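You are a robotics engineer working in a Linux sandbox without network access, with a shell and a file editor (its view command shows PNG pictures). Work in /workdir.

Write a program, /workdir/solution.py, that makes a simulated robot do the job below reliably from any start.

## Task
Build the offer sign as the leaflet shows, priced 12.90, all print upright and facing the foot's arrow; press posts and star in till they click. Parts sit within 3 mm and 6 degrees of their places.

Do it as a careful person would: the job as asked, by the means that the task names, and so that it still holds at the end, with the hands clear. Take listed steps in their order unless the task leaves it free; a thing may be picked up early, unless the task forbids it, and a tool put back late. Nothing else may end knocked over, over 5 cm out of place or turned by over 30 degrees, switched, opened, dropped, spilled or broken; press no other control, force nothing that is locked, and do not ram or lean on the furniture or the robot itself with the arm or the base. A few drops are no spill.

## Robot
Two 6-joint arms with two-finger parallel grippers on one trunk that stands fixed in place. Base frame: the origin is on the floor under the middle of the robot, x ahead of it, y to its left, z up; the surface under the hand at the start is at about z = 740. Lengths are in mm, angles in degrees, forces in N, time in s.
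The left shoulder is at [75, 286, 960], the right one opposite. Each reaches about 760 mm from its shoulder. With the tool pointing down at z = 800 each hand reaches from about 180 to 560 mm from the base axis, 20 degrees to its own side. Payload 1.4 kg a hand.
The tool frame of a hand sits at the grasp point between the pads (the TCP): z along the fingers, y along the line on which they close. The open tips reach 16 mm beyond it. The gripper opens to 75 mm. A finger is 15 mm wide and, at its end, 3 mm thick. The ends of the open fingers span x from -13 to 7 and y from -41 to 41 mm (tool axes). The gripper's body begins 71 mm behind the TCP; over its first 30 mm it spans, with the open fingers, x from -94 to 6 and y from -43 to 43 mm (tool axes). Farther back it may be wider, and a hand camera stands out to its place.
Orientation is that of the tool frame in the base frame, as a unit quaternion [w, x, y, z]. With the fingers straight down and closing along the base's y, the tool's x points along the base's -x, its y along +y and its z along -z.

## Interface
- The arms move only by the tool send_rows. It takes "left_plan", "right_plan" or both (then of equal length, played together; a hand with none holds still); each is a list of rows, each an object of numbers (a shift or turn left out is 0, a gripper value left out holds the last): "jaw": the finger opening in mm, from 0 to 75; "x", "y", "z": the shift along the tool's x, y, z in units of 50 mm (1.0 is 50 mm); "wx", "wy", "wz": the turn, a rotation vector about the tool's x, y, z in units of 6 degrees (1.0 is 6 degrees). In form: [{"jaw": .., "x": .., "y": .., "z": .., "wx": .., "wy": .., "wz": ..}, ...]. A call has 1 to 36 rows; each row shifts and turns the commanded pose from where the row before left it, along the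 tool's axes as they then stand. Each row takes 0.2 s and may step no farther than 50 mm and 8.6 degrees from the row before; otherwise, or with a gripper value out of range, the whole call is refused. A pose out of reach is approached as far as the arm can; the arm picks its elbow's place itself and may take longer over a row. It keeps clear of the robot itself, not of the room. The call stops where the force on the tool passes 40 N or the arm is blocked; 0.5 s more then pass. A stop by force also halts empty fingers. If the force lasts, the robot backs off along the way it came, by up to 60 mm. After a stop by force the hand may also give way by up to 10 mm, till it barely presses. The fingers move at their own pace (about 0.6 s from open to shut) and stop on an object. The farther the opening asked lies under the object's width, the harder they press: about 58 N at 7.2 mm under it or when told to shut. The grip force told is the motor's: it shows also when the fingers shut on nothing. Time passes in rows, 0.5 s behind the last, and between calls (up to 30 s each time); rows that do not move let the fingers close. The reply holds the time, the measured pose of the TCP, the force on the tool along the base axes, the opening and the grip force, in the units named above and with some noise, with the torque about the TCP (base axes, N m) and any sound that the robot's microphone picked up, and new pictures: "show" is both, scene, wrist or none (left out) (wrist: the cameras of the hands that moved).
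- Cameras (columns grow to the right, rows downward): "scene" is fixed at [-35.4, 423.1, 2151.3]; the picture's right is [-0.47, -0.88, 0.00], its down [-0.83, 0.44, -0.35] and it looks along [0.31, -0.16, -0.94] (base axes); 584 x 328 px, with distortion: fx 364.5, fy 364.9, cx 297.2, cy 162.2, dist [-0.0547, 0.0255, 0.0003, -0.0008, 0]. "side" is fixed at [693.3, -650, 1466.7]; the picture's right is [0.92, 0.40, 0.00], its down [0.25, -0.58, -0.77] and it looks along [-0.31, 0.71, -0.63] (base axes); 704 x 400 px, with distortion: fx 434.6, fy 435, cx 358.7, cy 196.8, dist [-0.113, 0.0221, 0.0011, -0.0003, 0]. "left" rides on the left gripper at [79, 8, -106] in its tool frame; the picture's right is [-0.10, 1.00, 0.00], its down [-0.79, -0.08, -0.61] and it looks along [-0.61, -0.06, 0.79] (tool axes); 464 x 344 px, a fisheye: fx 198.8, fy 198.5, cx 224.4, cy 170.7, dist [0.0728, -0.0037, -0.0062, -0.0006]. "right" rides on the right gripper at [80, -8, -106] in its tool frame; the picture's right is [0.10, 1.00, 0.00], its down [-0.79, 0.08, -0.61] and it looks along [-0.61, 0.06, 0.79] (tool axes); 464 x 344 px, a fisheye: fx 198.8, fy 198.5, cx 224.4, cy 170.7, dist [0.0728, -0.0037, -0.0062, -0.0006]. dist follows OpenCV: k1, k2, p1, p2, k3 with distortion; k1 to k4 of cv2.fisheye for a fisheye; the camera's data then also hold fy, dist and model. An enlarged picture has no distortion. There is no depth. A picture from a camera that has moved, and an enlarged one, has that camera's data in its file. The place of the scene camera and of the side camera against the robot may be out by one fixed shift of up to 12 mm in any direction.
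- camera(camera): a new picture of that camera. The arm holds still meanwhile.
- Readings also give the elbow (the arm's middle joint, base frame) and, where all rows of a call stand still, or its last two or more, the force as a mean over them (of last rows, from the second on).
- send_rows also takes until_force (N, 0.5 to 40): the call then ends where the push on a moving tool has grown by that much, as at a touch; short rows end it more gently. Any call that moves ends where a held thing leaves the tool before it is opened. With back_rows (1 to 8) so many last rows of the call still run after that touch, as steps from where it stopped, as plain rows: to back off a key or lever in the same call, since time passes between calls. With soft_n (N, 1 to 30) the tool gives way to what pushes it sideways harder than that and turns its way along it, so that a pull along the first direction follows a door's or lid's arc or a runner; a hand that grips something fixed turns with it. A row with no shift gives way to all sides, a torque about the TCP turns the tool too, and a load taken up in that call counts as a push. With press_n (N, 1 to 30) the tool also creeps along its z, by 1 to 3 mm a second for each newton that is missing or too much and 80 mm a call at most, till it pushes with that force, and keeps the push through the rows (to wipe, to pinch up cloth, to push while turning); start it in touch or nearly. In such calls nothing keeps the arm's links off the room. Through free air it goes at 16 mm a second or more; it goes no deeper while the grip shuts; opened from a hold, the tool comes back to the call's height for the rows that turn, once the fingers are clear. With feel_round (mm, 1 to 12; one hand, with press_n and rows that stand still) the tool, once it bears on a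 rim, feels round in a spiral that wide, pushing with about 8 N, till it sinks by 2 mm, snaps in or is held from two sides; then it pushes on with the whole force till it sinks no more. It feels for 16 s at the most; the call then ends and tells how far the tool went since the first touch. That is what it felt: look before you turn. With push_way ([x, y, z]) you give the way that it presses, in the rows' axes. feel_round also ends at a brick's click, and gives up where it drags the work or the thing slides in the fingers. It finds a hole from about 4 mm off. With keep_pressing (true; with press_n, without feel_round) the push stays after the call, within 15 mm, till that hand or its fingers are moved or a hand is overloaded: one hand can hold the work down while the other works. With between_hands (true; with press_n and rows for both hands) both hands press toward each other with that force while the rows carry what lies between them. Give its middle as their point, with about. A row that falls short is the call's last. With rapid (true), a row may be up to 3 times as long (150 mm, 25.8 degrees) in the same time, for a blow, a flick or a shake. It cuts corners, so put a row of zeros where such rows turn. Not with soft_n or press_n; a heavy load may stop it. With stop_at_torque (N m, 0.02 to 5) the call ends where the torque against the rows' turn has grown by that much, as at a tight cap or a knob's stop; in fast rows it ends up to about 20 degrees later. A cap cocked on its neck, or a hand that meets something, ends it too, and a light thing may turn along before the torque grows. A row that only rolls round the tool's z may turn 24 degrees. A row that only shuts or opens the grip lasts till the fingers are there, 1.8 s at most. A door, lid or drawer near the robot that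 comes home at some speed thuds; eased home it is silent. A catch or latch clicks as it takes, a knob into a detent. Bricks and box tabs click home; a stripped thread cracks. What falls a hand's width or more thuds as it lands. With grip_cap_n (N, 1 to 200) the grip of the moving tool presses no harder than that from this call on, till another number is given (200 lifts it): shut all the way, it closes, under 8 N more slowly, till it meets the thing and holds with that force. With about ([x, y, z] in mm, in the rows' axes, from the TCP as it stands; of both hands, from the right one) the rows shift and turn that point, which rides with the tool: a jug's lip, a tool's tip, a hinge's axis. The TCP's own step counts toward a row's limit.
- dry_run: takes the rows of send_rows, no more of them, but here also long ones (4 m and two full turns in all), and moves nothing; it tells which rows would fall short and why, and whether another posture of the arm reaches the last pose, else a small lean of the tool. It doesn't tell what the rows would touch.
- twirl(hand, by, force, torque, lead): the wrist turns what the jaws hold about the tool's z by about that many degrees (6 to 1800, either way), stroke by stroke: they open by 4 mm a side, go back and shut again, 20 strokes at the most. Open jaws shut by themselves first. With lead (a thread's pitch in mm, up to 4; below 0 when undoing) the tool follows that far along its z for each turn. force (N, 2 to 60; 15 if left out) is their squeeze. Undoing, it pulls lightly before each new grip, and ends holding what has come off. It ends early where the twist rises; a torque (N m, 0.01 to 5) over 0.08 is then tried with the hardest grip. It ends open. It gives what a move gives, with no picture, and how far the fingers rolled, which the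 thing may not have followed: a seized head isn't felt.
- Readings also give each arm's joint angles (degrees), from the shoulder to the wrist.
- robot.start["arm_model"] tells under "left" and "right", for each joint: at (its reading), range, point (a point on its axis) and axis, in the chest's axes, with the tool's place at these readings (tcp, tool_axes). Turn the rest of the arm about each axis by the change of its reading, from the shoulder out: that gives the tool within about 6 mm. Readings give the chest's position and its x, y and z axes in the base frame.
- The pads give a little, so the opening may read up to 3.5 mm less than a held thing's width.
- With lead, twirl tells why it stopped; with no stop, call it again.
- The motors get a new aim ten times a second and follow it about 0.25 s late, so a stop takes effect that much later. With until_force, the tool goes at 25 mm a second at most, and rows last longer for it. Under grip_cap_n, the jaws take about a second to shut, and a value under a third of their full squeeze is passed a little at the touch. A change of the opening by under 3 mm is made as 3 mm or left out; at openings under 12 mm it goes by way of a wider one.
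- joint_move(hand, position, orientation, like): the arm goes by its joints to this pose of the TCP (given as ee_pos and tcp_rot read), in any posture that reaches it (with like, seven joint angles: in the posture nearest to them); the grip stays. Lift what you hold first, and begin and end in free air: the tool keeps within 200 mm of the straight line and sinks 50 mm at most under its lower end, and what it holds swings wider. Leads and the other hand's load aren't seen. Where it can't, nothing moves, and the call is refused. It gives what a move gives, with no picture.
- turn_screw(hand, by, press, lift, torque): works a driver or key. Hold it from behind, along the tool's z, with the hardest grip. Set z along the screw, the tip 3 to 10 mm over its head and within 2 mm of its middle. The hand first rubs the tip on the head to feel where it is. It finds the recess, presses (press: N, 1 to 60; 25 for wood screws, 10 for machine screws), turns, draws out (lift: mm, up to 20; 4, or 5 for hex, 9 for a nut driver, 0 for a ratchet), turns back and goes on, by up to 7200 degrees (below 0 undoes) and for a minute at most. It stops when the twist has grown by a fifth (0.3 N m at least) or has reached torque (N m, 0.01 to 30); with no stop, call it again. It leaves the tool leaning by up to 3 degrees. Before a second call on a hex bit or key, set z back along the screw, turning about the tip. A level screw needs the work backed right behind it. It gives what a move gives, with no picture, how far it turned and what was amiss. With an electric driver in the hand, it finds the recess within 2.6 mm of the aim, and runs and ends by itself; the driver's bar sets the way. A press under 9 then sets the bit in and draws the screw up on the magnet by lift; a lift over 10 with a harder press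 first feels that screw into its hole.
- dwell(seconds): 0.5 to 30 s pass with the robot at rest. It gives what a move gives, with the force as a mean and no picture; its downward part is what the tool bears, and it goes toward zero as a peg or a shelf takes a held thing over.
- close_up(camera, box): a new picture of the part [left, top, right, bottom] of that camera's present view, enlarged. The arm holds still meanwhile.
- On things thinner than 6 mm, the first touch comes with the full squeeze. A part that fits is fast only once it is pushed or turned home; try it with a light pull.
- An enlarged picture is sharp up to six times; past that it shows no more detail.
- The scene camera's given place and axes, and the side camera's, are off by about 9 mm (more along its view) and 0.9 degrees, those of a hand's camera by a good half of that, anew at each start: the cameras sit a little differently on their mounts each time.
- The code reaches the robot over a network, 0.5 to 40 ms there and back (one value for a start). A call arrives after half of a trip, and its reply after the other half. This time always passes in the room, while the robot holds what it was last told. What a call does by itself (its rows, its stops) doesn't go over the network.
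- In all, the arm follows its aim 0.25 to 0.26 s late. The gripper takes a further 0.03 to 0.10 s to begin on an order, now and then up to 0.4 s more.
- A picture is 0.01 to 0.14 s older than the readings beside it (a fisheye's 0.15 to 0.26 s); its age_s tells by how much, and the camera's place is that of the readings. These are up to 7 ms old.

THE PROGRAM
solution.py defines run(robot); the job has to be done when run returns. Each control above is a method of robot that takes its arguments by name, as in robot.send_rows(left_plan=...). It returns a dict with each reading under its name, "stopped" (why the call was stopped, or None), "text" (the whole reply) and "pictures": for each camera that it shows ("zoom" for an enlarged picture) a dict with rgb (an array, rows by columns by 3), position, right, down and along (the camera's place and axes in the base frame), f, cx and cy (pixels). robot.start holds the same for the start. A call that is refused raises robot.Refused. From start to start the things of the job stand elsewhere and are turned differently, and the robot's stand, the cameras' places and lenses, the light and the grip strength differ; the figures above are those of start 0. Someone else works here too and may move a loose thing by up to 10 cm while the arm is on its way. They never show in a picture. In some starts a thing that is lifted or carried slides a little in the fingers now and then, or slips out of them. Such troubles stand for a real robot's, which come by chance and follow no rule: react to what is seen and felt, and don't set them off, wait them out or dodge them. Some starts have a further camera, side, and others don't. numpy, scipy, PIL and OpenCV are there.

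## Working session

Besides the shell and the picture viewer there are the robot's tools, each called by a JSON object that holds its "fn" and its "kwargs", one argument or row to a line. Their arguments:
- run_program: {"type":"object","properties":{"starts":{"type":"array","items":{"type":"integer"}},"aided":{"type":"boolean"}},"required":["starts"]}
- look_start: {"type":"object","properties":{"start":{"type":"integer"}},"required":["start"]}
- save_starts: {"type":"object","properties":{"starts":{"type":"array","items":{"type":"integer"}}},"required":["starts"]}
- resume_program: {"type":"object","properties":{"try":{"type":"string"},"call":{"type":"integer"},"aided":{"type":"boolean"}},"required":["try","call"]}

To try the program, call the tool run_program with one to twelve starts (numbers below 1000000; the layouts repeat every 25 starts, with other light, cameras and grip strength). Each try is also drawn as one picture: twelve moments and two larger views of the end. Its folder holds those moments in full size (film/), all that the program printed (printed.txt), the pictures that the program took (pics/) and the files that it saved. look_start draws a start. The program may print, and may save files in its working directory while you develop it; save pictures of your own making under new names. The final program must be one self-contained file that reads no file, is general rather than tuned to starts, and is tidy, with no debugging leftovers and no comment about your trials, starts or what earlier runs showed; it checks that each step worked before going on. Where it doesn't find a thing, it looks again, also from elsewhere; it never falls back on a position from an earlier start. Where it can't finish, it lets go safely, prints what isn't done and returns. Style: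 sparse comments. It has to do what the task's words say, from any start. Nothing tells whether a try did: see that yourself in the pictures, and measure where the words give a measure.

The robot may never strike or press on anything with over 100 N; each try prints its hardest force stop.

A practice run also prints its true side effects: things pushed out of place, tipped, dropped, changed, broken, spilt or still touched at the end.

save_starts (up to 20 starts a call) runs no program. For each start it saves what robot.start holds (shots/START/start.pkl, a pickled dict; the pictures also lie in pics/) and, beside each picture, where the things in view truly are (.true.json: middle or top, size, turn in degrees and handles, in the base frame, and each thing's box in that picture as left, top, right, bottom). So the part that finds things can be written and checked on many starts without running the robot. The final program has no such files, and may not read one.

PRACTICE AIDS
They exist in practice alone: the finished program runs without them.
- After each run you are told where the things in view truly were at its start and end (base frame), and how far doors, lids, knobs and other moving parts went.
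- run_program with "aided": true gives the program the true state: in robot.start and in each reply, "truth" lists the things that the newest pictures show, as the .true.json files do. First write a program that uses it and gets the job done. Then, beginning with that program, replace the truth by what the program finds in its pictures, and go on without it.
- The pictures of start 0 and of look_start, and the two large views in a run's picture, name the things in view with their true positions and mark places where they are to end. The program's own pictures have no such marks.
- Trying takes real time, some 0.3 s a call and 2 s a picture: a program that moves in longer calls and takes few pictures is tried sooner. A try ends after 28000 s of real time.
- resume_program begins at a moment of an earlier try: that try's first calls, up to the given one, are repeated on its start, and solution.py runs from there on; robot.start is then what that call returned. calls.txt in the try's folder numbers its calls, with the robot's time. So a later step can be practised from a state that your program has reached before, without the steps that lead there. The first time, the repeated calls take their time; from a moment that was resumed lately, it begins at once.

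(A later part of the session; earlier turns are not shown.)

View /workdir/runs/002_start1/pics/000_side.png

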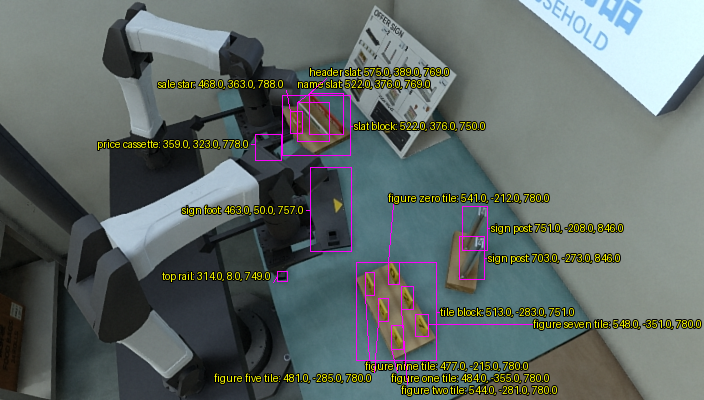

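View /workdir/runs/002_start1/pics/000_scene.png

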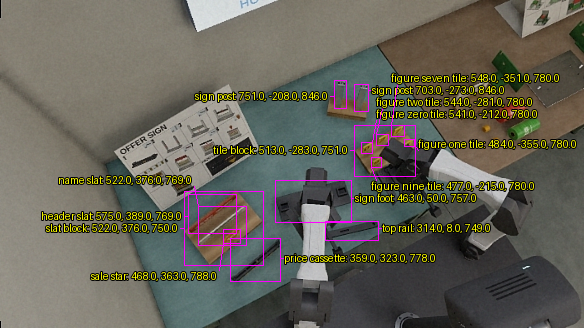

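```bash
cd /workdir; cat > solution.py <<'E'
import numpy as np, pickle
def run(robot):
    print(robot.start.keys())
    print([m for m in dir(robot) if not m.startswith('_')])
    for cam,boxes in (('scene',[[140,50,300,170],[150,60,220,130],[210,60,290,130],[150,100,230,160],[230,120,330,250],[300,60,430,180]]),
                      ('side',[[340,240,510,340],[300,280,420,400],[220,220,330,340],[340,90,470,220],[310,180,420,260],[470,60,600,250]])):
        for b in boxes:
            r=robot.close_up(camera=cam,box=b)
            p=r['pictures']['zoom']
            print(cam,b,{k:(v.shape if k=='rgb' else v) for k,v in p.items()})
    print(r['text'])
E
```

```text
(no output)
```

{"fn": "run_program", "kwargs": {
  "starts": [0],
  "aided": true
}}

```text
start 0: the program ran to its end; ended at 0 s after 12 calls; force stops 0; side effects: none; picture: runs/003_start0/film.png
truly, at the start (base frame, mm): sign foot middle [600.0, -85.0, 757.0], turned -161.0 degrees; name slat middle [457.0, 279.0, 769.0], turned -62.0 degrees; header slat middle [506.0, 306.0, 769.0], turned -62.0 degrees; price cassette middle [270.0, 434.0, 778.0], turned -92.0 degrees; figure nine tile middle [259.0, -129.0, 780.0], turned -76.0 degrees; figure one tile middle [293.0, -265.0, 780.0], turned -76.0 degrees; figure zero tile middle [321.0, -113.0, 780.0], turned -76.0 degrees; figure two tile middle [338.0, -181.0, 780.0], turned -76.0 degrees; top rail middle [384.0, 67.0, 749.0], turned -12.0 degrees; sign post middle [521.0, -327.0, 846.0], turned -121.0 degrees; sign post middle [563.0, -258.0, 846.0], turned -121.0 degrees; sale star middle [409.0, 253.0, 788.0], turned -62.0 degrees; figure five tile middle [276.0, -197.0, 780.0], turned -76.0 degrees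; figure seven tile middle [355.0, -249.0, 780.0], turned -76.0 degrees; tile block middle [307.0, -189.0, 751.0], turned -76.0 degrees; post block middle [542.0, -292.0, 757.0], turned -121.0 degrees
truly, at the end (base frame, mm): sign foot middle [600.0, -85.0, 757.0], turned -161.0 degrees; name slat middle [457.0, 279.0, 769.0], turned -62.0 degrees; header slat middle [506.0, 306.0, 769.0], turned -62.0 degrees; price cassette middle [270.0, 434.0, 778.0], turned -92.0 degrees; figure nine tile middle [259.0, -129.0, 780.0], turned -76.0 degrees; figure one tile middle [293.0, -265.0, 780.0], turned -76.0 degrees; figure zero tile middle [321.0, -113.0, 780.0], turned -76.0 degrees; figure two tile middle [338.0, -181.0, 780.0], turned -76.0 degrees; top rail middle [384.0, 67.0, 749.0], turned -12.0 degrees; sign post middle [521.0, -327.0, 846.0], turned -121.0 degrees; sign post middle [563.0, -258.0, 846.0], turned -121.0 degrees; sale star middle [409.0, 253.0, 788.0], turned -62.0 degrees; figure five tile middle [276.0, -197.0, 780.0], turned -76.0 degrees; figure seven tile middle [355.0, -249.0, 780.0], turned -76.0 degrees; tile block middle [307.0, -189.0, 751.0], turned -76.0 degrees; post block middle [542.0, -292.0, 757.0], turned -121.0 degrees
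 'right': array([-0.4659, -0.8849,  0.    ]), 'down': array([-0.8292,  0.4366, -0.3491]), 'along': array([ 0.3089, -0.1627, -0.9371]), 'f': 1970.6, 'cx': 875.3, 'cy': 339.1, 'age_s': 0.078, 'rgb': (327, 584, 3)}
scene [230, 120, 330, 250] {'position': array([ -35.4,  423.1, 2151.3]), 'right': array([-0.4659, -0.8849,  0.    ]), 'down': array([-0.8292,  0.4366, -0.3491]), 'along': array([ 0.3089, -0.1627, -0.9371]), 'f': 915.7, 'cx': 335.3, 'cy': 106.0, 'age_s': 0.088, 'rgb': (327, 584, 3)}
scene [300, 60, 430, 180] {'position': array([ -35.4,  423.1, 2151.3]), 'right': array([-0.4659, -0.8849,  0.    ]), 'down': array([-0.8292,  0.4366, -0.3491]), 'along': array([ 0.3089, -0.1627, -0.9371]), 'f': 984.6, 'cx': 106.6, 'cy': 278.8, 'age_s': 0.098, 'rgb': (327, 584, 3)}
side [340, 240, 510, 340] {'position': array([ 693.3, -650. , 1466.7]), 'right': array([0.9158, 0.4016, 0.    ]), 'down': array([ 0.2547, -0.5809, -0.7731]), 'along': array([-0.3105,  0.708 , -0.6343]), 'f': 1666.2, 'cx': 90.4, 'cy': -165.8, 'age_s': 0.088, 'rgb': (397, 704, 3)}
side [300, 280, 420, 400] {'position': array([ 693.3, -650. , 1466.7]), 'right': array([0.9158, 0.4016, 0.    ]), 'down': array([ 0.2547, -0.5809, -0.7731]), 'along': array([-0.3105,  0.708 , -0.6343]), 'f': 1381.4, 'cx': 347.4, 'cy': -265.3, 'age_s': 0.041, 'rgb': (397, 704, 3)}
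side [220, 220, 330, 340] {'position': array([ 693.3, -650. , 1466.7]), 'right': array([0.9158, 0.4016, 0.    ]), 'down': array([ 0.2547, -0.5809, -0.7731]), 'along': array([-0.3105,  0.708 , -0.6343]), 'f': 1400.9, 'cx': 626.9, 'cy': -74.7, 'age_s': 0.051, 'rgb': (397, 704, 3)}
side [340, 90, 470, 220] {'position': array([ 693.3, -650. , 1466.7]), 'right': array([0.9158, 0.4016, 0.    ]), 'down': array([ 0.2547, -0.5809, -0.7731]), 'along': array([-0.3105,  0.708 , -0.6343]), 'f': 1308.8, 'cx': 210.2, 'cy': 326.4, 'age_s': 0.071, 'rgb': (397, 704, 3)}
side [310, 180, 420, 260] {'position': array([ 693.3, -650. , 1466.7]), 'right': array([0.9158, 0.4016, 0.    ]), 'down': array([ 0.2547, -0.5809, -0.7731]), 'along': array([-0.3105,  0.708 , -0.6343]), 'f': 2149.1, 'cx': 320.5, 'cy': 83.3, 'age_s': 0.091, 'rgb': (397, 704, 3)}
side [470, 60, 600, 250] {'position': array([ 693.3, -650. , 1466.7]), 'right': array([0.9158, 0.4016, 0.    ]), 'down': array([ 0.2547, -0.5809, -0.7731]), 'along': array([-0.3105,  0.708 , -0.6343]), 'f': 867.9, 'cx': -13.2, 'cy': 286.9, 'age_s': 0.035, 'rgb': (397, 704, 3)}
2.00 times; it has an f, cx and cy of its own
```

```bash
cd /workdir; ls runs/003_start0 runs/003_start0/pics; head -c 1500 runs/003_start0/printed.txt; cat runs/003_start0/calls.txt
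```

```text
runs/003_start0:
calls.txt
film
film.png
pics
printed.txt
solution.py

runs/003_start0/pics:
000_left.json
000_left.png
000_right.json
000_right.png
000_scene.json
000_scene.png
000_side.json
000_side.png
001_zoom.json
001_zoom.png
002_zoom.json
002_zoom.png
003_zoom.json
003_zoom.png
004_zoom.json
004_zoom.png
005_zoom.json
005_zoom.png
006_zoom.json
006_zoom.png
007_zoom.json
007_zoom.png
008_zoom.json
008_zoom.png
009_zoom.json
009_zoom.png
010_zoom.json
010_zoom.png
011_zoom.json
011_zoom.png
012_zoom.json
012_zoom.png
dict_keys(['stopped', 'text', 'time_s', 'left_ee_pos', 'left_tcp_rot', 'left_ft_force', 'left_torque', 'left_gripper_width', 'left_grasp_force', 'left_joint angles', 'left_elbow', 'right_ee_pos', 'right_tcp_rot', 'right_ft_force', 'right_torque', 'right_gripper_width', 'right_grasp_force', 'right_joint angles', 'right_elbow', 'chest position', 'chest axes', 'truth', 'pictures', 'arm_model'])
['Refused', 'start']
scene [140, 50, 300, 170] {'position': array([ -35.4,  423.1, 2151.3]), 'right': array([-0.4659, -0.8849,  0.    ]), 'down': array([-0.8292,  0.4366, -0.3491]), 'along': array([ 0.3089, -0.1627, -0.9371]), 'f': 982.6, 'cx': 502.6, 'cy': 306.0, 'age_s': 0.038, 'rgb': (327, 584, 3)}
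scene [150, 60, 220, 130] {'position': array([ -35.4,  423.1, 2151.3]), 'right': array([-0.4659, -0.8849,  0.    ]), 'down': array([-0.8292,  0.4366, -0.3491]), 'along': array([ 0.3089, -0.1627, -0.9371]), 'f': 1680.0, 'cx': 813.2, 'cy': 475.8, 'age_s': 0.048, 'rgb': (327, 584, 3)}
scene [210, 60, 290, 130] {'position': array([ -35.4,  423.1, 2151.3]), 'right': array([-0.4659, -0.8849,  0.    ]), 'down': array([-0.8292,  0.4366, -0.3491]), 'along': array([ 0.3089, -0.1627, -0.9371]), 'f': 1688.1, 'cx': 511.6, 'cy': 476.2, 'age_s': 0.068, 'rgb': (327, 584, 3)}
scene [150, 100, 230, 160] {'position': array([ -35.4,  423.1, 2151.3]), 'right': array([-0.4659, -0.8849,  0.    ]), 'down': array([-0.8292,  0.4366, -0.3491]), 'along': array([ 0.3089, -0.1627, -0.9371]), 'f': 1970.6, 'cx': 875.3, 'cy1 0.0 s close_up
2 0.0 s close_up
3 0.1 s close_up
4 0.1 s close_up
5 0.1 s close_up
6 0.1 s close_up
7 0.1 s close_up
8 0.1 s close_up
9 0.1 s close_up
10 0.1 s close_up
11 0.2 s close_up
12 0.2 s close_up
```

```bash
cd /workdir; mkdir -p v; cat > mont.py <<'E'
import sys,cv2,numpy as np
def mont(files,out,cols=2,scale=1.0,label=True):
    ims=[cv2.imread(f) if isinstance(f,str) else f for f in files]
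    if scale!=1: ims=[cv2.resize(i,None,fx=scale,fy=scale,interpolation=cv2.INTER_CUBIC if scale>1 else cv2.INTER_AREA) for i in ims]
    h=max(i.shape[0] for i in ims); w=max(i.shape[1] for i in ims)
    rows=(len(ims)+cols-1)//cols
    M=np.zeros((rows*h,cols*w,3),np.uint8)
    for k,i in enumerate(ims):
        r,c=divmod(k,cols); M[r*h:r*h+i.shape[0],c*w:c*w+i.shape[1]]=i
        if label and isinstance(files[k],str): cv2.putText(M,files[k].split('/')[-1][:-4],(c*w+3,r*h+12),0,0.4,(0,255,255),1)
    cv2.imwrite(out,M)
if __name__=='__main__':
    mont(sys.argv[4:],sys.argv[1],int(sys.argv[2]),float(sys.argv[3]))
E
python3 mont.py v/a.png 2 1.5 runs/003_start0/pics/00[1-4]_zoom.png; python3 mont.py v/b.png 2 1.2 runs/003_start0/pics/00[7-9]_zoom.png runs/003_start0/pics/01*_zoom.png
```

```text
(no output)
```

View /workdir/v/a.png

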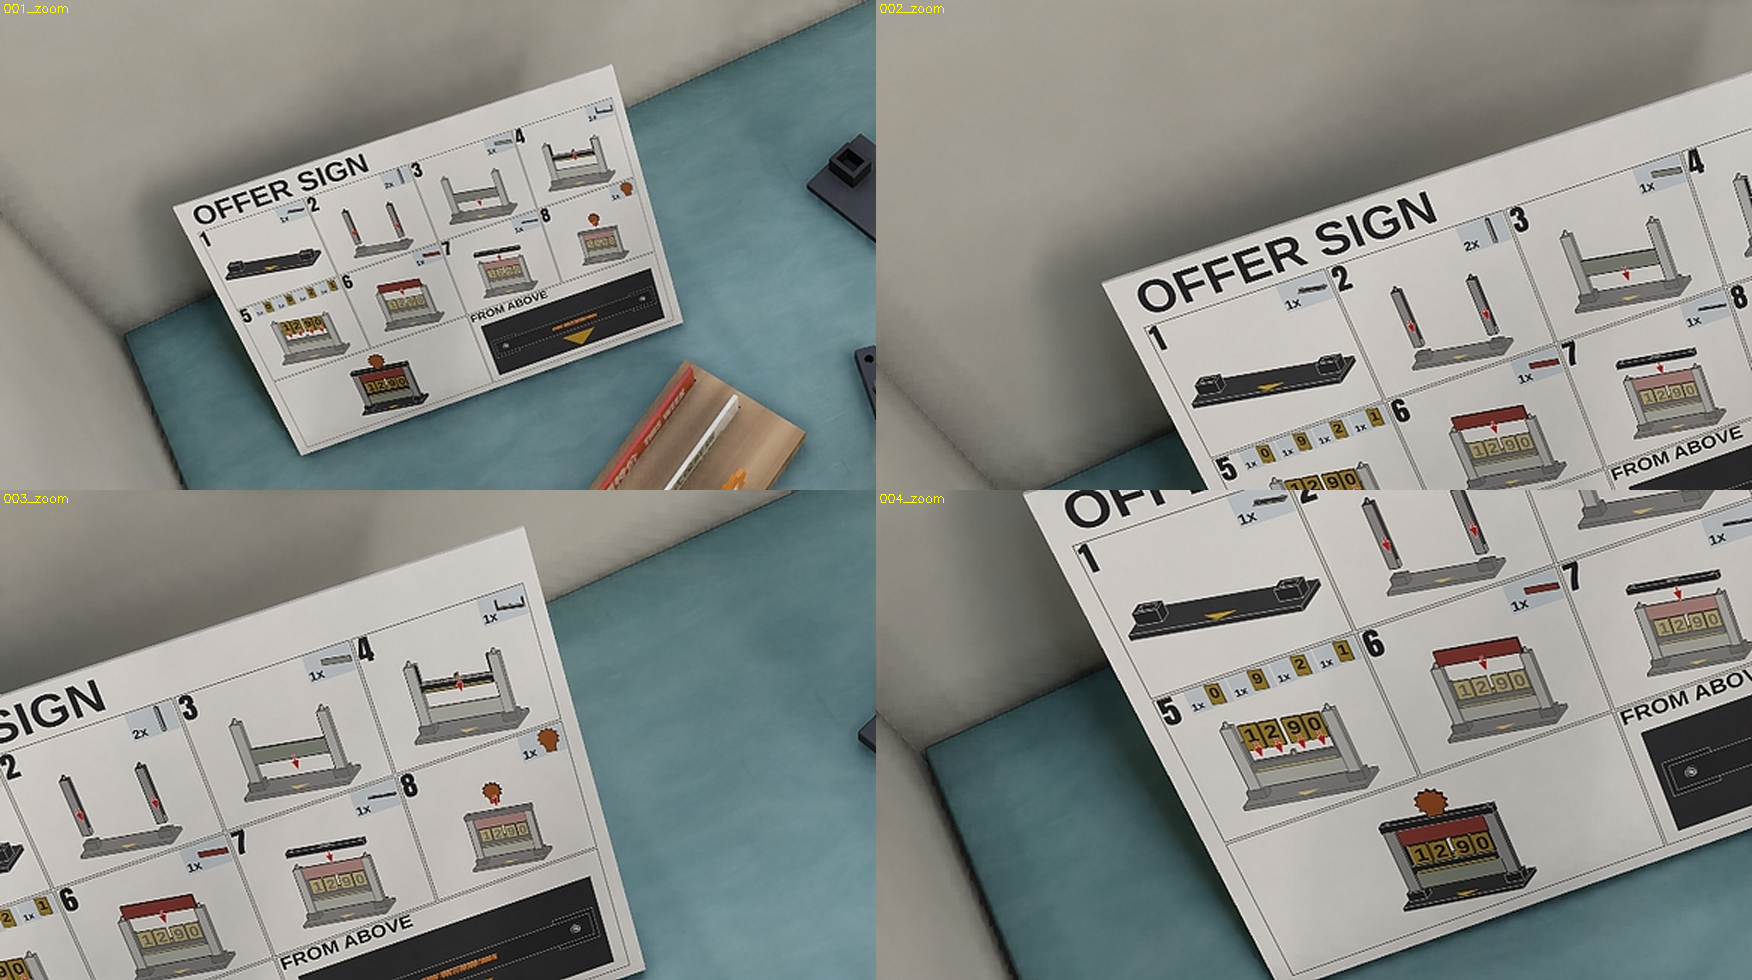

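View /workdir/v/b.png

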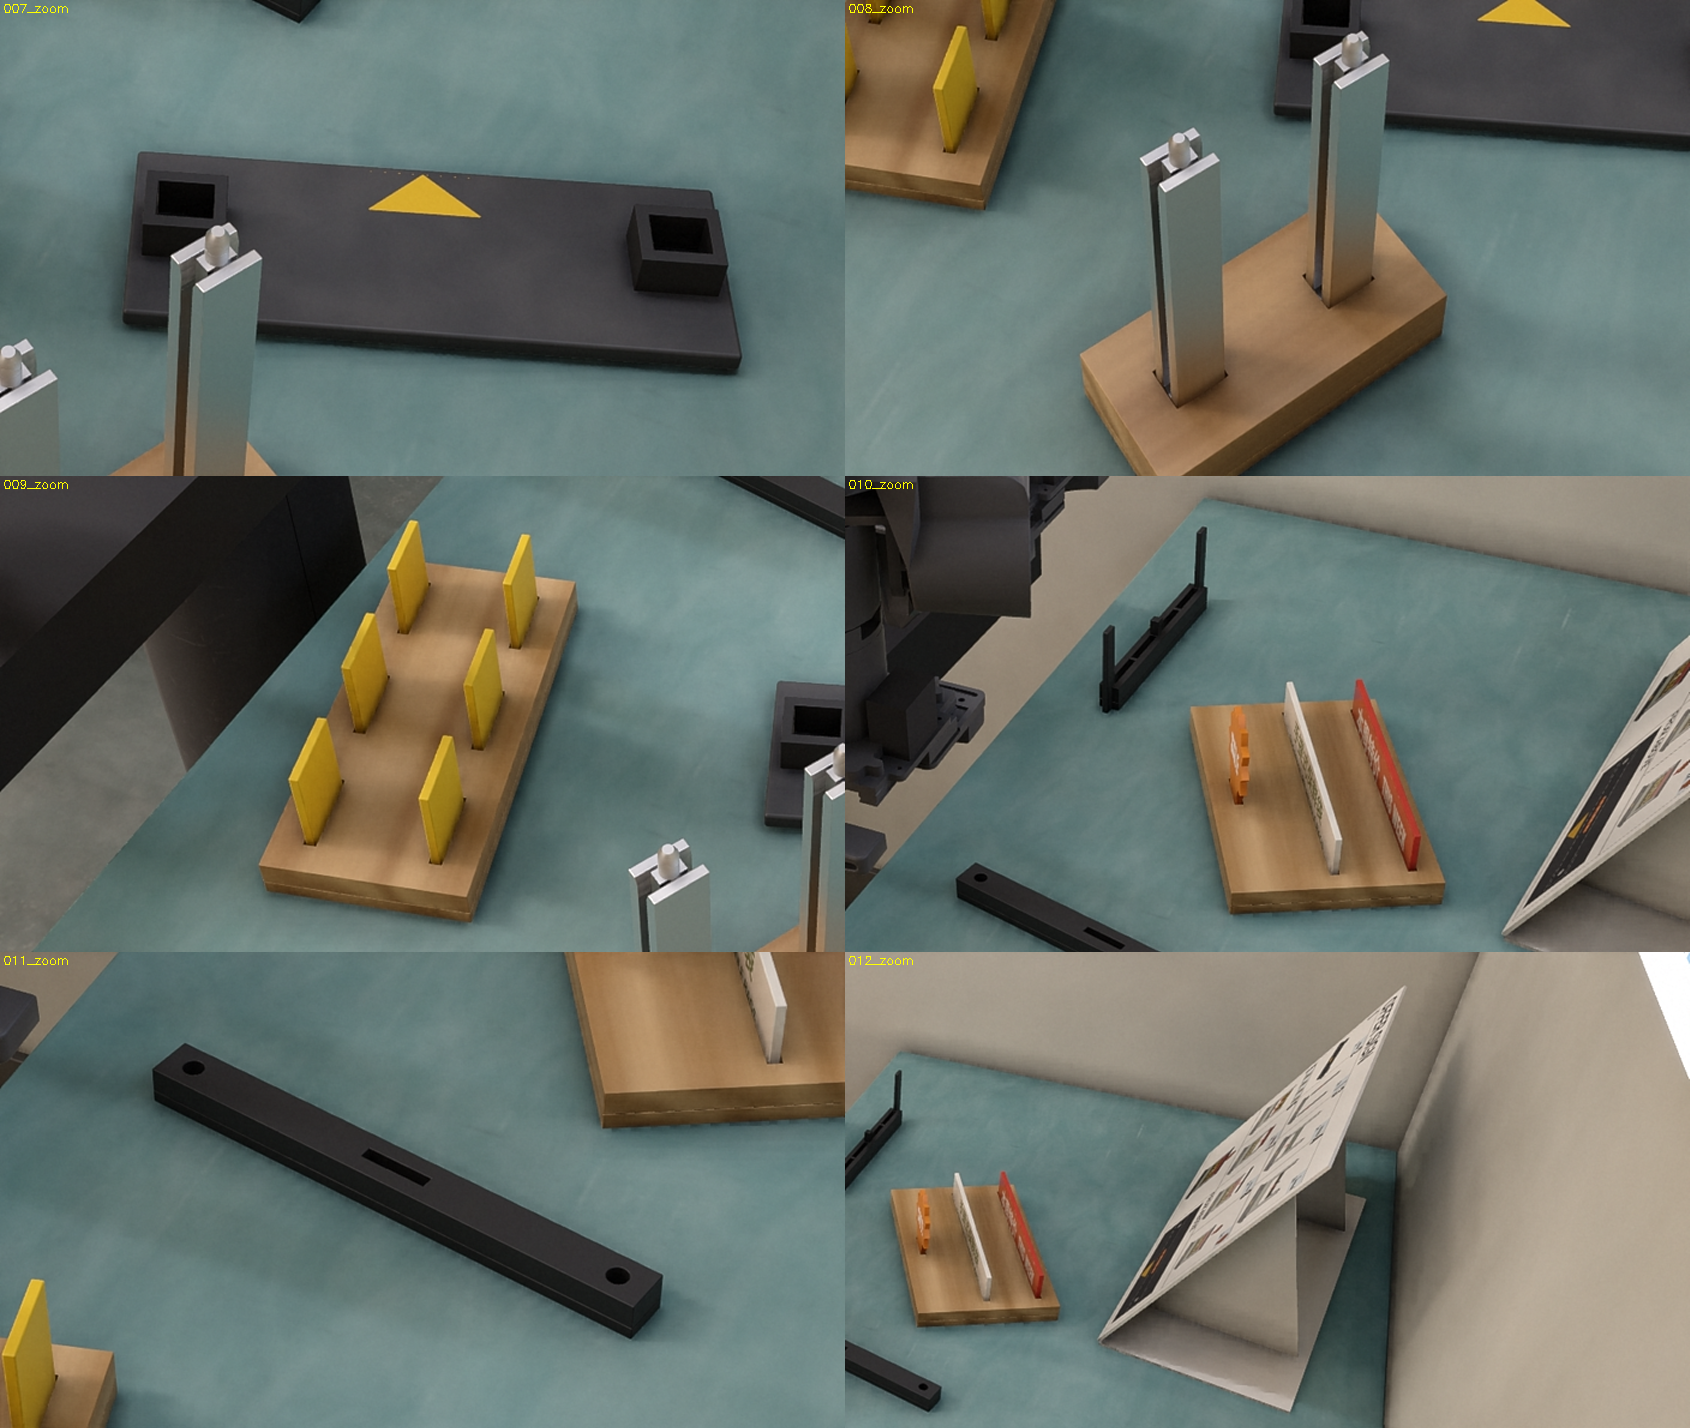

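```bash
cd /workdir; python3 - <<'E'
import pickle,numpy as np,cv2
from mont import mont
ims=[]
for s in range(13):
    d=pickle.load(open(f'shots/{s}/start.pkl','rb'))
    p=d['pictures']
    print(s,d['chest position'],d['left_ee_pos'],d['right_ee_pos'],d['arm_model']['left']['point'][0],'scene',p['scene']['position'],p['scene']['f'],p['scene']['rgb'].shape,'side',p['side']['position'] if 'side' in p else None,p['left']['f'],p['left']['rgb'].shape,p['right']['f'])
    ims.append(p['scene']['rgb'][:,:,::-1].copy())
mont(ims[1:],'v/a.png',3,1.0)
E
```

```text
0 [0.3, 0.1, 960.1] [261.9, 72.9, 1001.0] [297.8, -151.3, 979.7] [60.0, 300.0, -40.9] scene [ -35.4  423.1 2151.3] 364.5 (328, 584, 3) side [ 693.3 -650.  1466.7] 198.8 (344, 464, 3) 198.8
1 [0.0, 0.2, 960.1] [310.9, 118.3, 979.3] [289.9, -163.6, 978.6] [60.0, 300.0, -40.9] scene [ 122.   297.6 2163.8] 414.7 (328, 584, 3) side [ 316.3 -531.8 1659.2] 198.8 (344, 464, 3) 198.8
2 [0.1, -0.1, 959.9] [282.3, 181.0, 1026.9] [275.4, -452.3, 979.9] [60.0, 300.0, -40.9] scene [  62.4  480.1 2215.6] 382.9 (328, 584, 3) side [  670.7 -1248.4  2133.5] 198.8 (344, 464, 3) 198.8
3 [0.0, 0.0, 960.0] [290.6, 164.3, 1023.9] [309.1, -134.9, 980.9] [60.0, 300.0, -40.9] scene [ 550.4  474.4 1816.3] 253.2 (328, 584, 3) side [ 234.6 -920.2 1735.8] 198.8 (344, 464, 3) 198.8
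4 [-0.0, 0.0, 959.9] [293.8, 159.9, 978.4] [261.3, -461.1, 978.4] [60.0, 300.0, -40.9] scene [ 106.8  217.2 1899.5] 270.2 (328, 584, 3) side [ 752.5 -676.3 1515.3] 198.8 (344, 464, 3) 198.8
5 [0.2, -0.0, 960.1] [319.4, 100.0, 979.7] [251.2, -110.4, 1027.8] [60.0, 300.0, -40.9] scene [  12.6  253.2 1832.1] 258.0 (328, 584, 3) side [  602.2 -1182.6  2080.1] 198.8 (344, 464, 3) 198.8
6 [-0.1, 0.1, 959.8] [297.7, 406.1, 977.2] [215.6, -511.1, 1005.7] [60.0, 300.0, -40.9] scene [ 363.1  -18.7 1885.5] 261.4 (328, 584, 3) side [-1025.  -1195.1  2095.6] 198.8 (344, 464, 3) 198.8
7 [0.2, -0.1, 960.1] [327.0, 219.8, 979.1] [289.4, -420.2, 976.4] [60.0, 300.0, -40.9] scene [  88.8  228.7 1824.6] 316.2 (328, 584, 3) side [ 539.2 -743.7 1443.9] 198.8 (344, 464, 3) 198.8
8 [-0.0, 0.1, 960.1] [265.4, 62.0, 1009.6] [324.6, -224.5, 979.4] [60.0, 300.0, -40.9] scene [ 303.9  131.8 1846.7] 344.8 (328, 584, 3) side [-140.4  431.3 1579.7] 198.8 (344, 464, 3) 198.8
9 [0.0, -0.0, 959.9] [312.9, 115.3, 979.3] [305.1, -132.4, 979.3] [60.0, 300.0, -40.9] scene [ 254.   386.2 1799.1] 292.2 (328, 584, 3) side [  35.4 -929.4 1568.9] 198.8 (344, 464, 3) 198.8
10 [-0.2, 0.0, 960.1] [286.4, 172.9, 999.1] [264.7, -69.4, 979.4] [60.0, 300.0, -40.9] scene [ 635.1   49.7 2230.5] 414.7 (328, 584, 3) side [ -44.  -602.9 2005.8] 198.8 (344, 464, 3) 198.8
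11 [-0.2, 0.0, 960.2] [337.6, 204.9, 979.1] [314.5, -104.4, 979.3] [60.0, 300.0, -40.9] scene [  28.   202.4 2222.4] 403.0 (328, 584, 3) side [  78.  -414.4 1722.4] 198.8 (344, 464, 3) 198.8
12 [-0.0, 0.0, 960.0] [286.7, 427.7, 976.6] [289.9, -163.8, 979.0] [60.0, 300.0, -40.9] scene [ 505.9  179.9 1879.8] 215.8 (328, 584, 3) side [-312.1 -776.7 2202.6] 198.8 (344, 464, 3) 198.8
```

View /workdir/v/a.png

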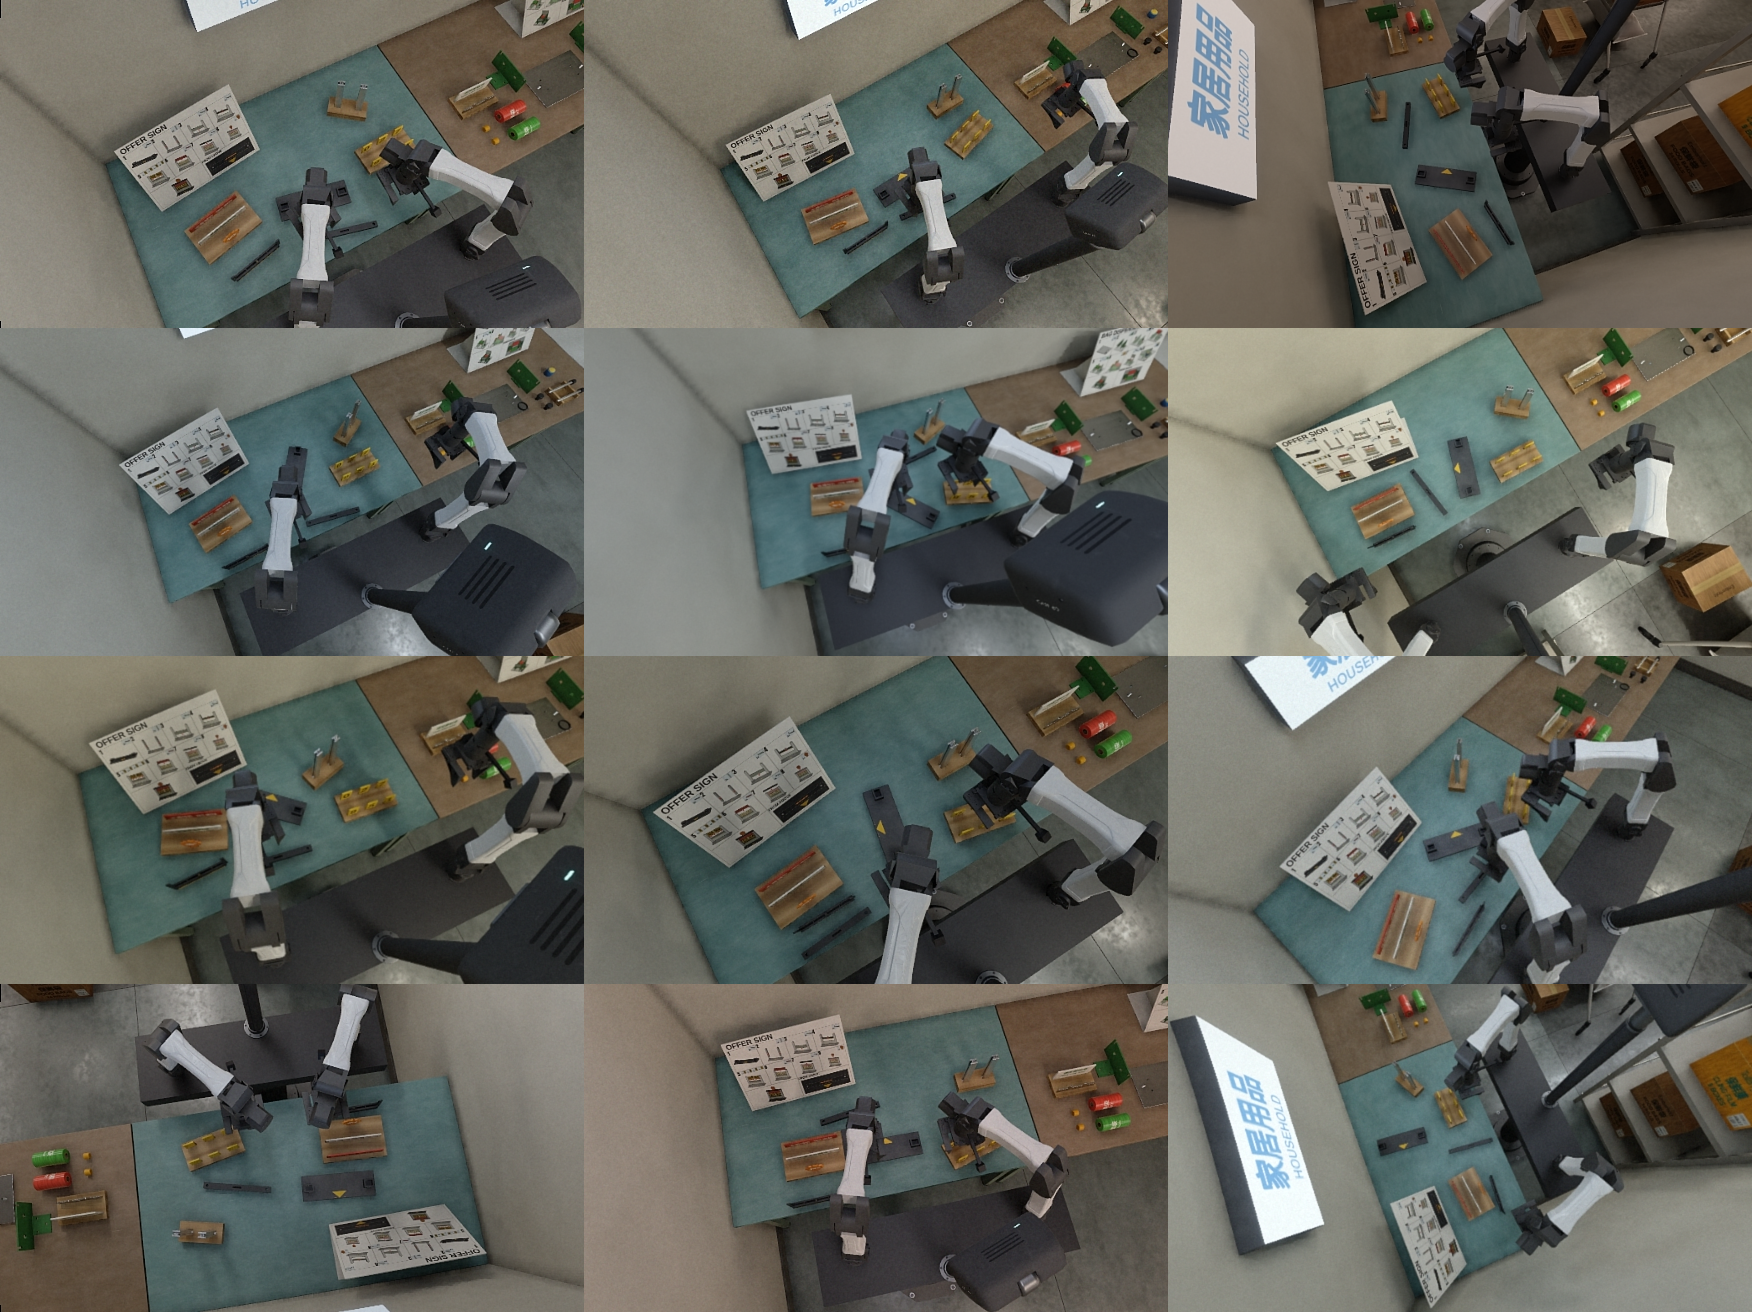

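```bash
mkdir -p /workdir/src; cd /workdir; cat > src/kin0.py <<'E'
import numpy as np, pickle
from scipy.spatial.transform import Rotation as Rot
np.set_printoptions(precision=2,suppress=True,linewidth=170)
def rv(v): return Rot.from_rotvec(np.radians(np.asarray(v,float))).as_matrix()
def logr(R): return np.degrees(Rot.from_matrix(R).as_rotvec())
def T(R=np.eye(3),p=(0,0,0)):
    M=np.eye(4); M[:3,:3]=R; M[:3,3]=p; return M
def inv(M): return T(M[:3,:3].T,-M[:3,:3].T@M[:3,3])
def quat(q): return Rot.from_quat([q[1],q[2],q[3],q[0]]).as_matrix()
IDX=[0,1,3,4,5,6]
class Kin:
    def __init__(s,start,hand):
        m=start['arm_model'][hand]; c=np.array(start['chest position'])
        s.at=np.array(m['at'])[IDX]; s.rng=np.array(m['range'])[IDX]
        s.pt=np.array(m['point'])[IDX]+c; s.ax=np.array(m['axis'])[IDX]; s.ax/=np.linalg.norm(s.ax,axis=1)[:,None]
        s.T0=T(Rot.from_matrix(np.array(m['tool_axes']).T).as_matrix(),np.array(m['tcp'])+c)
    def fk(s,q,full=False):
        M=np.eye(4); P=[];A=[]
        for i in range(6):
            P.append(M[:3,:3]@s.pt[i]+M[:3,3]);A.append(M[:3,:3]@s.ax[i])
            R=rv(s.ax[i]*(q[i]-s.at[i])); M=M@T(R,s.pt[i]-R@s.pt[i])
        M=M@s.T0
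        return (M,np.array(P),np.array(A)) if full else M
    def ik(s,G,q0=None,n=60):
        q=np.array(s.at if q0 is None else q0,float)
        for _ in range(n):
            M,P,A=s.fk(q,True)
            e=np.r_[G[:3,3]-M[:3,3],np.radians(logr(G[:3,:3]@M[:3,:3].T))*200]
            if np.linalg.norm(e)<.05: break
            J=np.r_[np.cross(A,M[:3,3]-P).T,A.T*200]
            d=np.degrees(np.linalg.solve(J.T@J+25*np.eye(6),J.T@e)); d*=min(1,20/np.abs(d).max())
            q=np.clip(q+d,s.rng[:,0],s.rng[:,1])
        return q,np.linalg.norm(e)
def pose(r,h): return T(quat(r[h+'_tcp_rot']),r[h+'_ee_pos'])
DOWN=np.diag([-1.,1,-1])
def rows_between(A,B,mm=40,deg=7):
    D=inv(A)@B; w=logr(D[:3,:3]); n=int(max(1,np.ceil(np.linalg.norm(D[:3,3])/mm),np.ceil(np.linalg.norm(w)/deg)))
    out=[]
    for k in range(n):
        d=rv(w*k/n).T@D[:3,3]/n/50
        out.append(dict(x=d[0],y=d[1],z=d[2],wx=w[0]/n/6,wy=w[1]/n/6,wz=w[2]/n/6))
    return [{k:float(v) for k,v in r.items()} for r in out]
E
cat src/kin0.py > solution.py; cat >> solution.py <<'E'
def run(robot):
    h='left'; K=Kin(robot.start,h)
    r=robot.start; C=pose(r,h)
    def show(tag,r,C):
        M=pose(r,h); q=np.array(r[h+'_joint angles'])[IDX]; F=K.fk(q)
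        print(tag,'t',r['time_s'],'err',M[:3,3]-C[:3,3],logr(M[:3,:3]@C[:3,:3].T),'fk',F[:3,3]-M[:3,3],'F',r[h+'_ft_force'],'q',q,r['stopped'])
    def go(G,tag,**kw):
        nonlocal C
        r=robot.send_rows(**{h+'_plan':rows_between(C,G)},**kw); C=G; show(tag,r,C); return r
    r=go(C@T(),'zero'); print(r['text']); print(r.keys())
    for i in range(3): r=go(C@T(),'zero')
    r=go(T(DOWN,(350,150,950)),'big')
    for i in range(3): r=go(C@T(),'zero')
    for ax in range(3):
        for s in (1,-1):
            for i in range(8):
                d=np.zeros(3); d[ax]=s*1.0
                r=go(T(p=d)@C,f'ax{ax} {s}')
    d=robot.dry_run(left_plan=[dict(x=-8)]); print(d)
    r=robot.close_up(camera='left',box=[0,0,464,344]);print(r['text'],{k:v for k,v in r['pictures']['zoom'].items() if k!='rgb'})
    r=robot.close_up(camera='left',box=[0,0,116,86]);print(r['text'],{k:v for k,v in r['pictures']['zoom'].items() if k!='rgb'})
    r=robot.close_up(camera='left',box=[174,129,290,215]);print(r['text'],{k:v for k,v in r['pictures']['zoom'].items() if k!='rgb'})
    r=robot.close_up(camera='left',box=[100,100,400,150]);print(r['text'],{k:v for k,v in r['pictures']['zoom'].items() if k!='rgb'})
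    r=robot.camera(camera='left');print(r['text'],{k:v for k,v in r['pictures']['left'].items() if k!='rgb'})
E
```

```text
(no output)
```

{"fn": "run_program", "kwargs": {
  "starts": [0],
  "aided": true
}}

```text
start 0: the program ran to its end; ended at 41 s after 62 calls; force stops 0; side effects: none; picture: runs/004_start0/film.png
truly, at the start (base frame, mm): sign foot middle [600.0, -85.0, 757.0], turned -161.0 degrees; name slat middle [457.0, 279.0, 769.0], turned -62.0 degrees; header slat middle [506.0, 306.0, 769.0], turned -62.0 degrees; price cassette middle [270.0, 434.0, 778.0], turned -92.0 degrees; figure nine tile middle [259.0, -129.0, 780.0], turned -76.0 degrees; figure one tile middle [293.0, -265.0, 780.0], turned -76.0 degrees; figure zero tile middle [321.0, -113.0, 780.0], turned -76.0 degrees; figure two tile middle [338.0, -181.0, 780.0], turned -76.0 degrees; top rail middle [384.0, 67.0, 749.0], turned -12.0 degrees; sign post middle [521.0, -327.0, 846.0], turned -121.0 degrees; sign post middle [563.0, -258.0, 846.0], turned -121.0 degrees; sale star middle [409.0, 253.0, 788.0], turned -62.0 degrees; figure five tile middle [276.0, -197.0, 780.0], turned -76.0 degrees; figure seven tile middle [355.0, -249.0, 780.0], turned -76.0 degrees; tile block middle [307.0, -189.0, 751.0], turned -76.0 degrees; post block middle [542.0, -292.0, 757.0], turned -121.0 degrees
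truly, at the end (base frame, mm): sign foot middle [600.0, -85.0, 757.0], turned -161.0 degrees; name slat middle [457.0, 279.0, 769.0], turned -62.0 degrees; header slat middle [506.0, 306.0, 769.0], turned -62.0 degrees; price cassette middle [270.0, 434.0, 778.0], turned -92.0 degrees; figure nine tile middle [259.0, -129.0, 780.0], turned -76.0 degrees; figure one tile middle [293.0, -265.0, 780.0], turned -76.0 degrees; figure zero tile middle [321.0, -113.0, 780.0], turned -76.0 degrees; figure two tile middle [338.0, -181.0, 780.0], turned -76.0 degrees; top rail middle [384.0, 67.0, 749.0], turned -12.0 degrees; sign post middle [521.0, -327.0, 846.0], turned -121.0 degrees; sign post middle [563.0, -258.0, 846.0], turned -121.0 degrees; sale star middle [409.0, 253.0, 788.0], turned -62.0 degrees; figure five tile middle [276.0, -197.0, 780.0], turned -76.0 degrees; figure seven tile middle [355.0, -249.0, 780.0], turned -76.0 degrees; tile block middle [307.0, -189.0, 751.0], turned -76.0 degrees; slat block middle [457.0, 279.0, 750.0], turned -62.0 degrees
ame': 'top rail', 'centre': [384.0, 67.0, 749.0], 'size': [240.0, 22.0, 18.0], 'yaw': -12.0, 'tilt': 0, 'foot_top_z': [740.0, 758.0]}, {'name': 'sign post', 'centre': [521.0, -327.0, 846.0], 'size': [24.0, 18.0, 197.0], 'yaw': -121.0, 'tilt': 0, 'foot_top_z': [748.0, 945.0]}, {'name': 'sign post', 'centre': [563.0, -258.0, 846.0], 'size': [24.0, 18.0, 197.0], 'yaw': -121.0, 'tilt': 0, 'foot_top_z': [748.0, 945.0]}, {'name': 'sale star', 'centre': [409.0, 253.0, 788.0], 'size': [68.0, 5.0, 81.0], 'yaw': -62.0, 'tilt': 0, 'foot_top_z': [748.0, 829.0]}, {'name': 'figure five tile', 'centre': [276.0, -197.0, 780.0], 'size': [38.0, 5.0, 64.0], 'yaw': -76.0, 'tilt': 0, 'foot_top_z': [748.0, 812.0]}, {'name': 'figure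 seven tile', 'centre': [355.0, -249.0, 780.0], 'size': [38.0, 5.0, 64.0], 'yaw': -76.0, 'tilt': 0, 'foot_top_z': [748.0, 812.0]}, {'name': 'tile block', 'centre': [307.0, -189.0, 751.0], 'size': [210.0, 105.0, 22.0], 'yaw': -76.0, 'tilt': 0, 'foot_top_z': [740.0, 762.0]}, {'name': 'slat block', 'centre': [457.0, 279.0, 750.0], 'size': [230.0, 150.0, 20.0], 'yaw': -62.0, 'tilt': 0, 'foot_top_z': [740.0, 760.0]}], 'pictures': {}}
0.54 times; it has an f, cx and cy of its own {'position': array([ 272.3,  159.1, 1056.7]), 'right': array([ 0.1 ,  0.99, -0.  ]), 'down': array([ 0.79, -0.08,  0.61]), 'along': array([ 0.6 , -0.06, -0.79]), 'f': 108.2, 'cx': 231.8, 'cy': 231.8, 'age_s': 0.202}
1.41 times; it has an f, cx and cy of its own {'position': array([ 272.3,  159.1, 1056.7]), 'right': array([ 0.1 ,  0.99, -0.  ]), 'down': array([ 0.79, -0.08,  0.61]), 'along': array([ 0.6 , -0.06, -0.79]), 'f': 280.3, 'cx': 601.0, 'cy': 601.0, 'age_s': 0.202}
3.85 times; it has an f, cx and cy of its own {'position': array([ 272.3,  159.1, 1056.7]), 'right': array([ 0.1 ,  0.99, -0.  ]), 'down': array([ 0.79, -0.08,  0.61]), 'along': array([ 0.6 , -0.06, -0.79]), 'f': 766.2, 'cx': 200.1, 'cy': 226.5, 'age_s': 0.222}
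1.22 times; it has an f, cx and cy of its own {'position': array([ 272.3,  159.1, 1056.7]), 'right': array([ 0.1 ,  0.99, -0.  ]), 'down': array([ 0.79, -0.08,  0.61]), 'along': array([ 0.6 , -0.06, -0.79]), 'f': 243.5, 'cx': 176.9, 'cy': 302.5, 'age_s': 0.208}
taken {'position': array([ 272.3,  159.1, 1056.7]), 'right': array([ 0.1 ,  0.99, -0.  ]), 'down': array([ 0.79, -0.08,  0.61]), 'along': array([ 0.6 , -0.06, -0.79]), 'f': 198.8, 'cx': 224.4, 'cy': 170.7, 'fy': 198.5, 'dist': array([ 0.07, -0.  , -0.01, -0.  ]), 'model': 'fisheye', 'age_s': 0.218}
```

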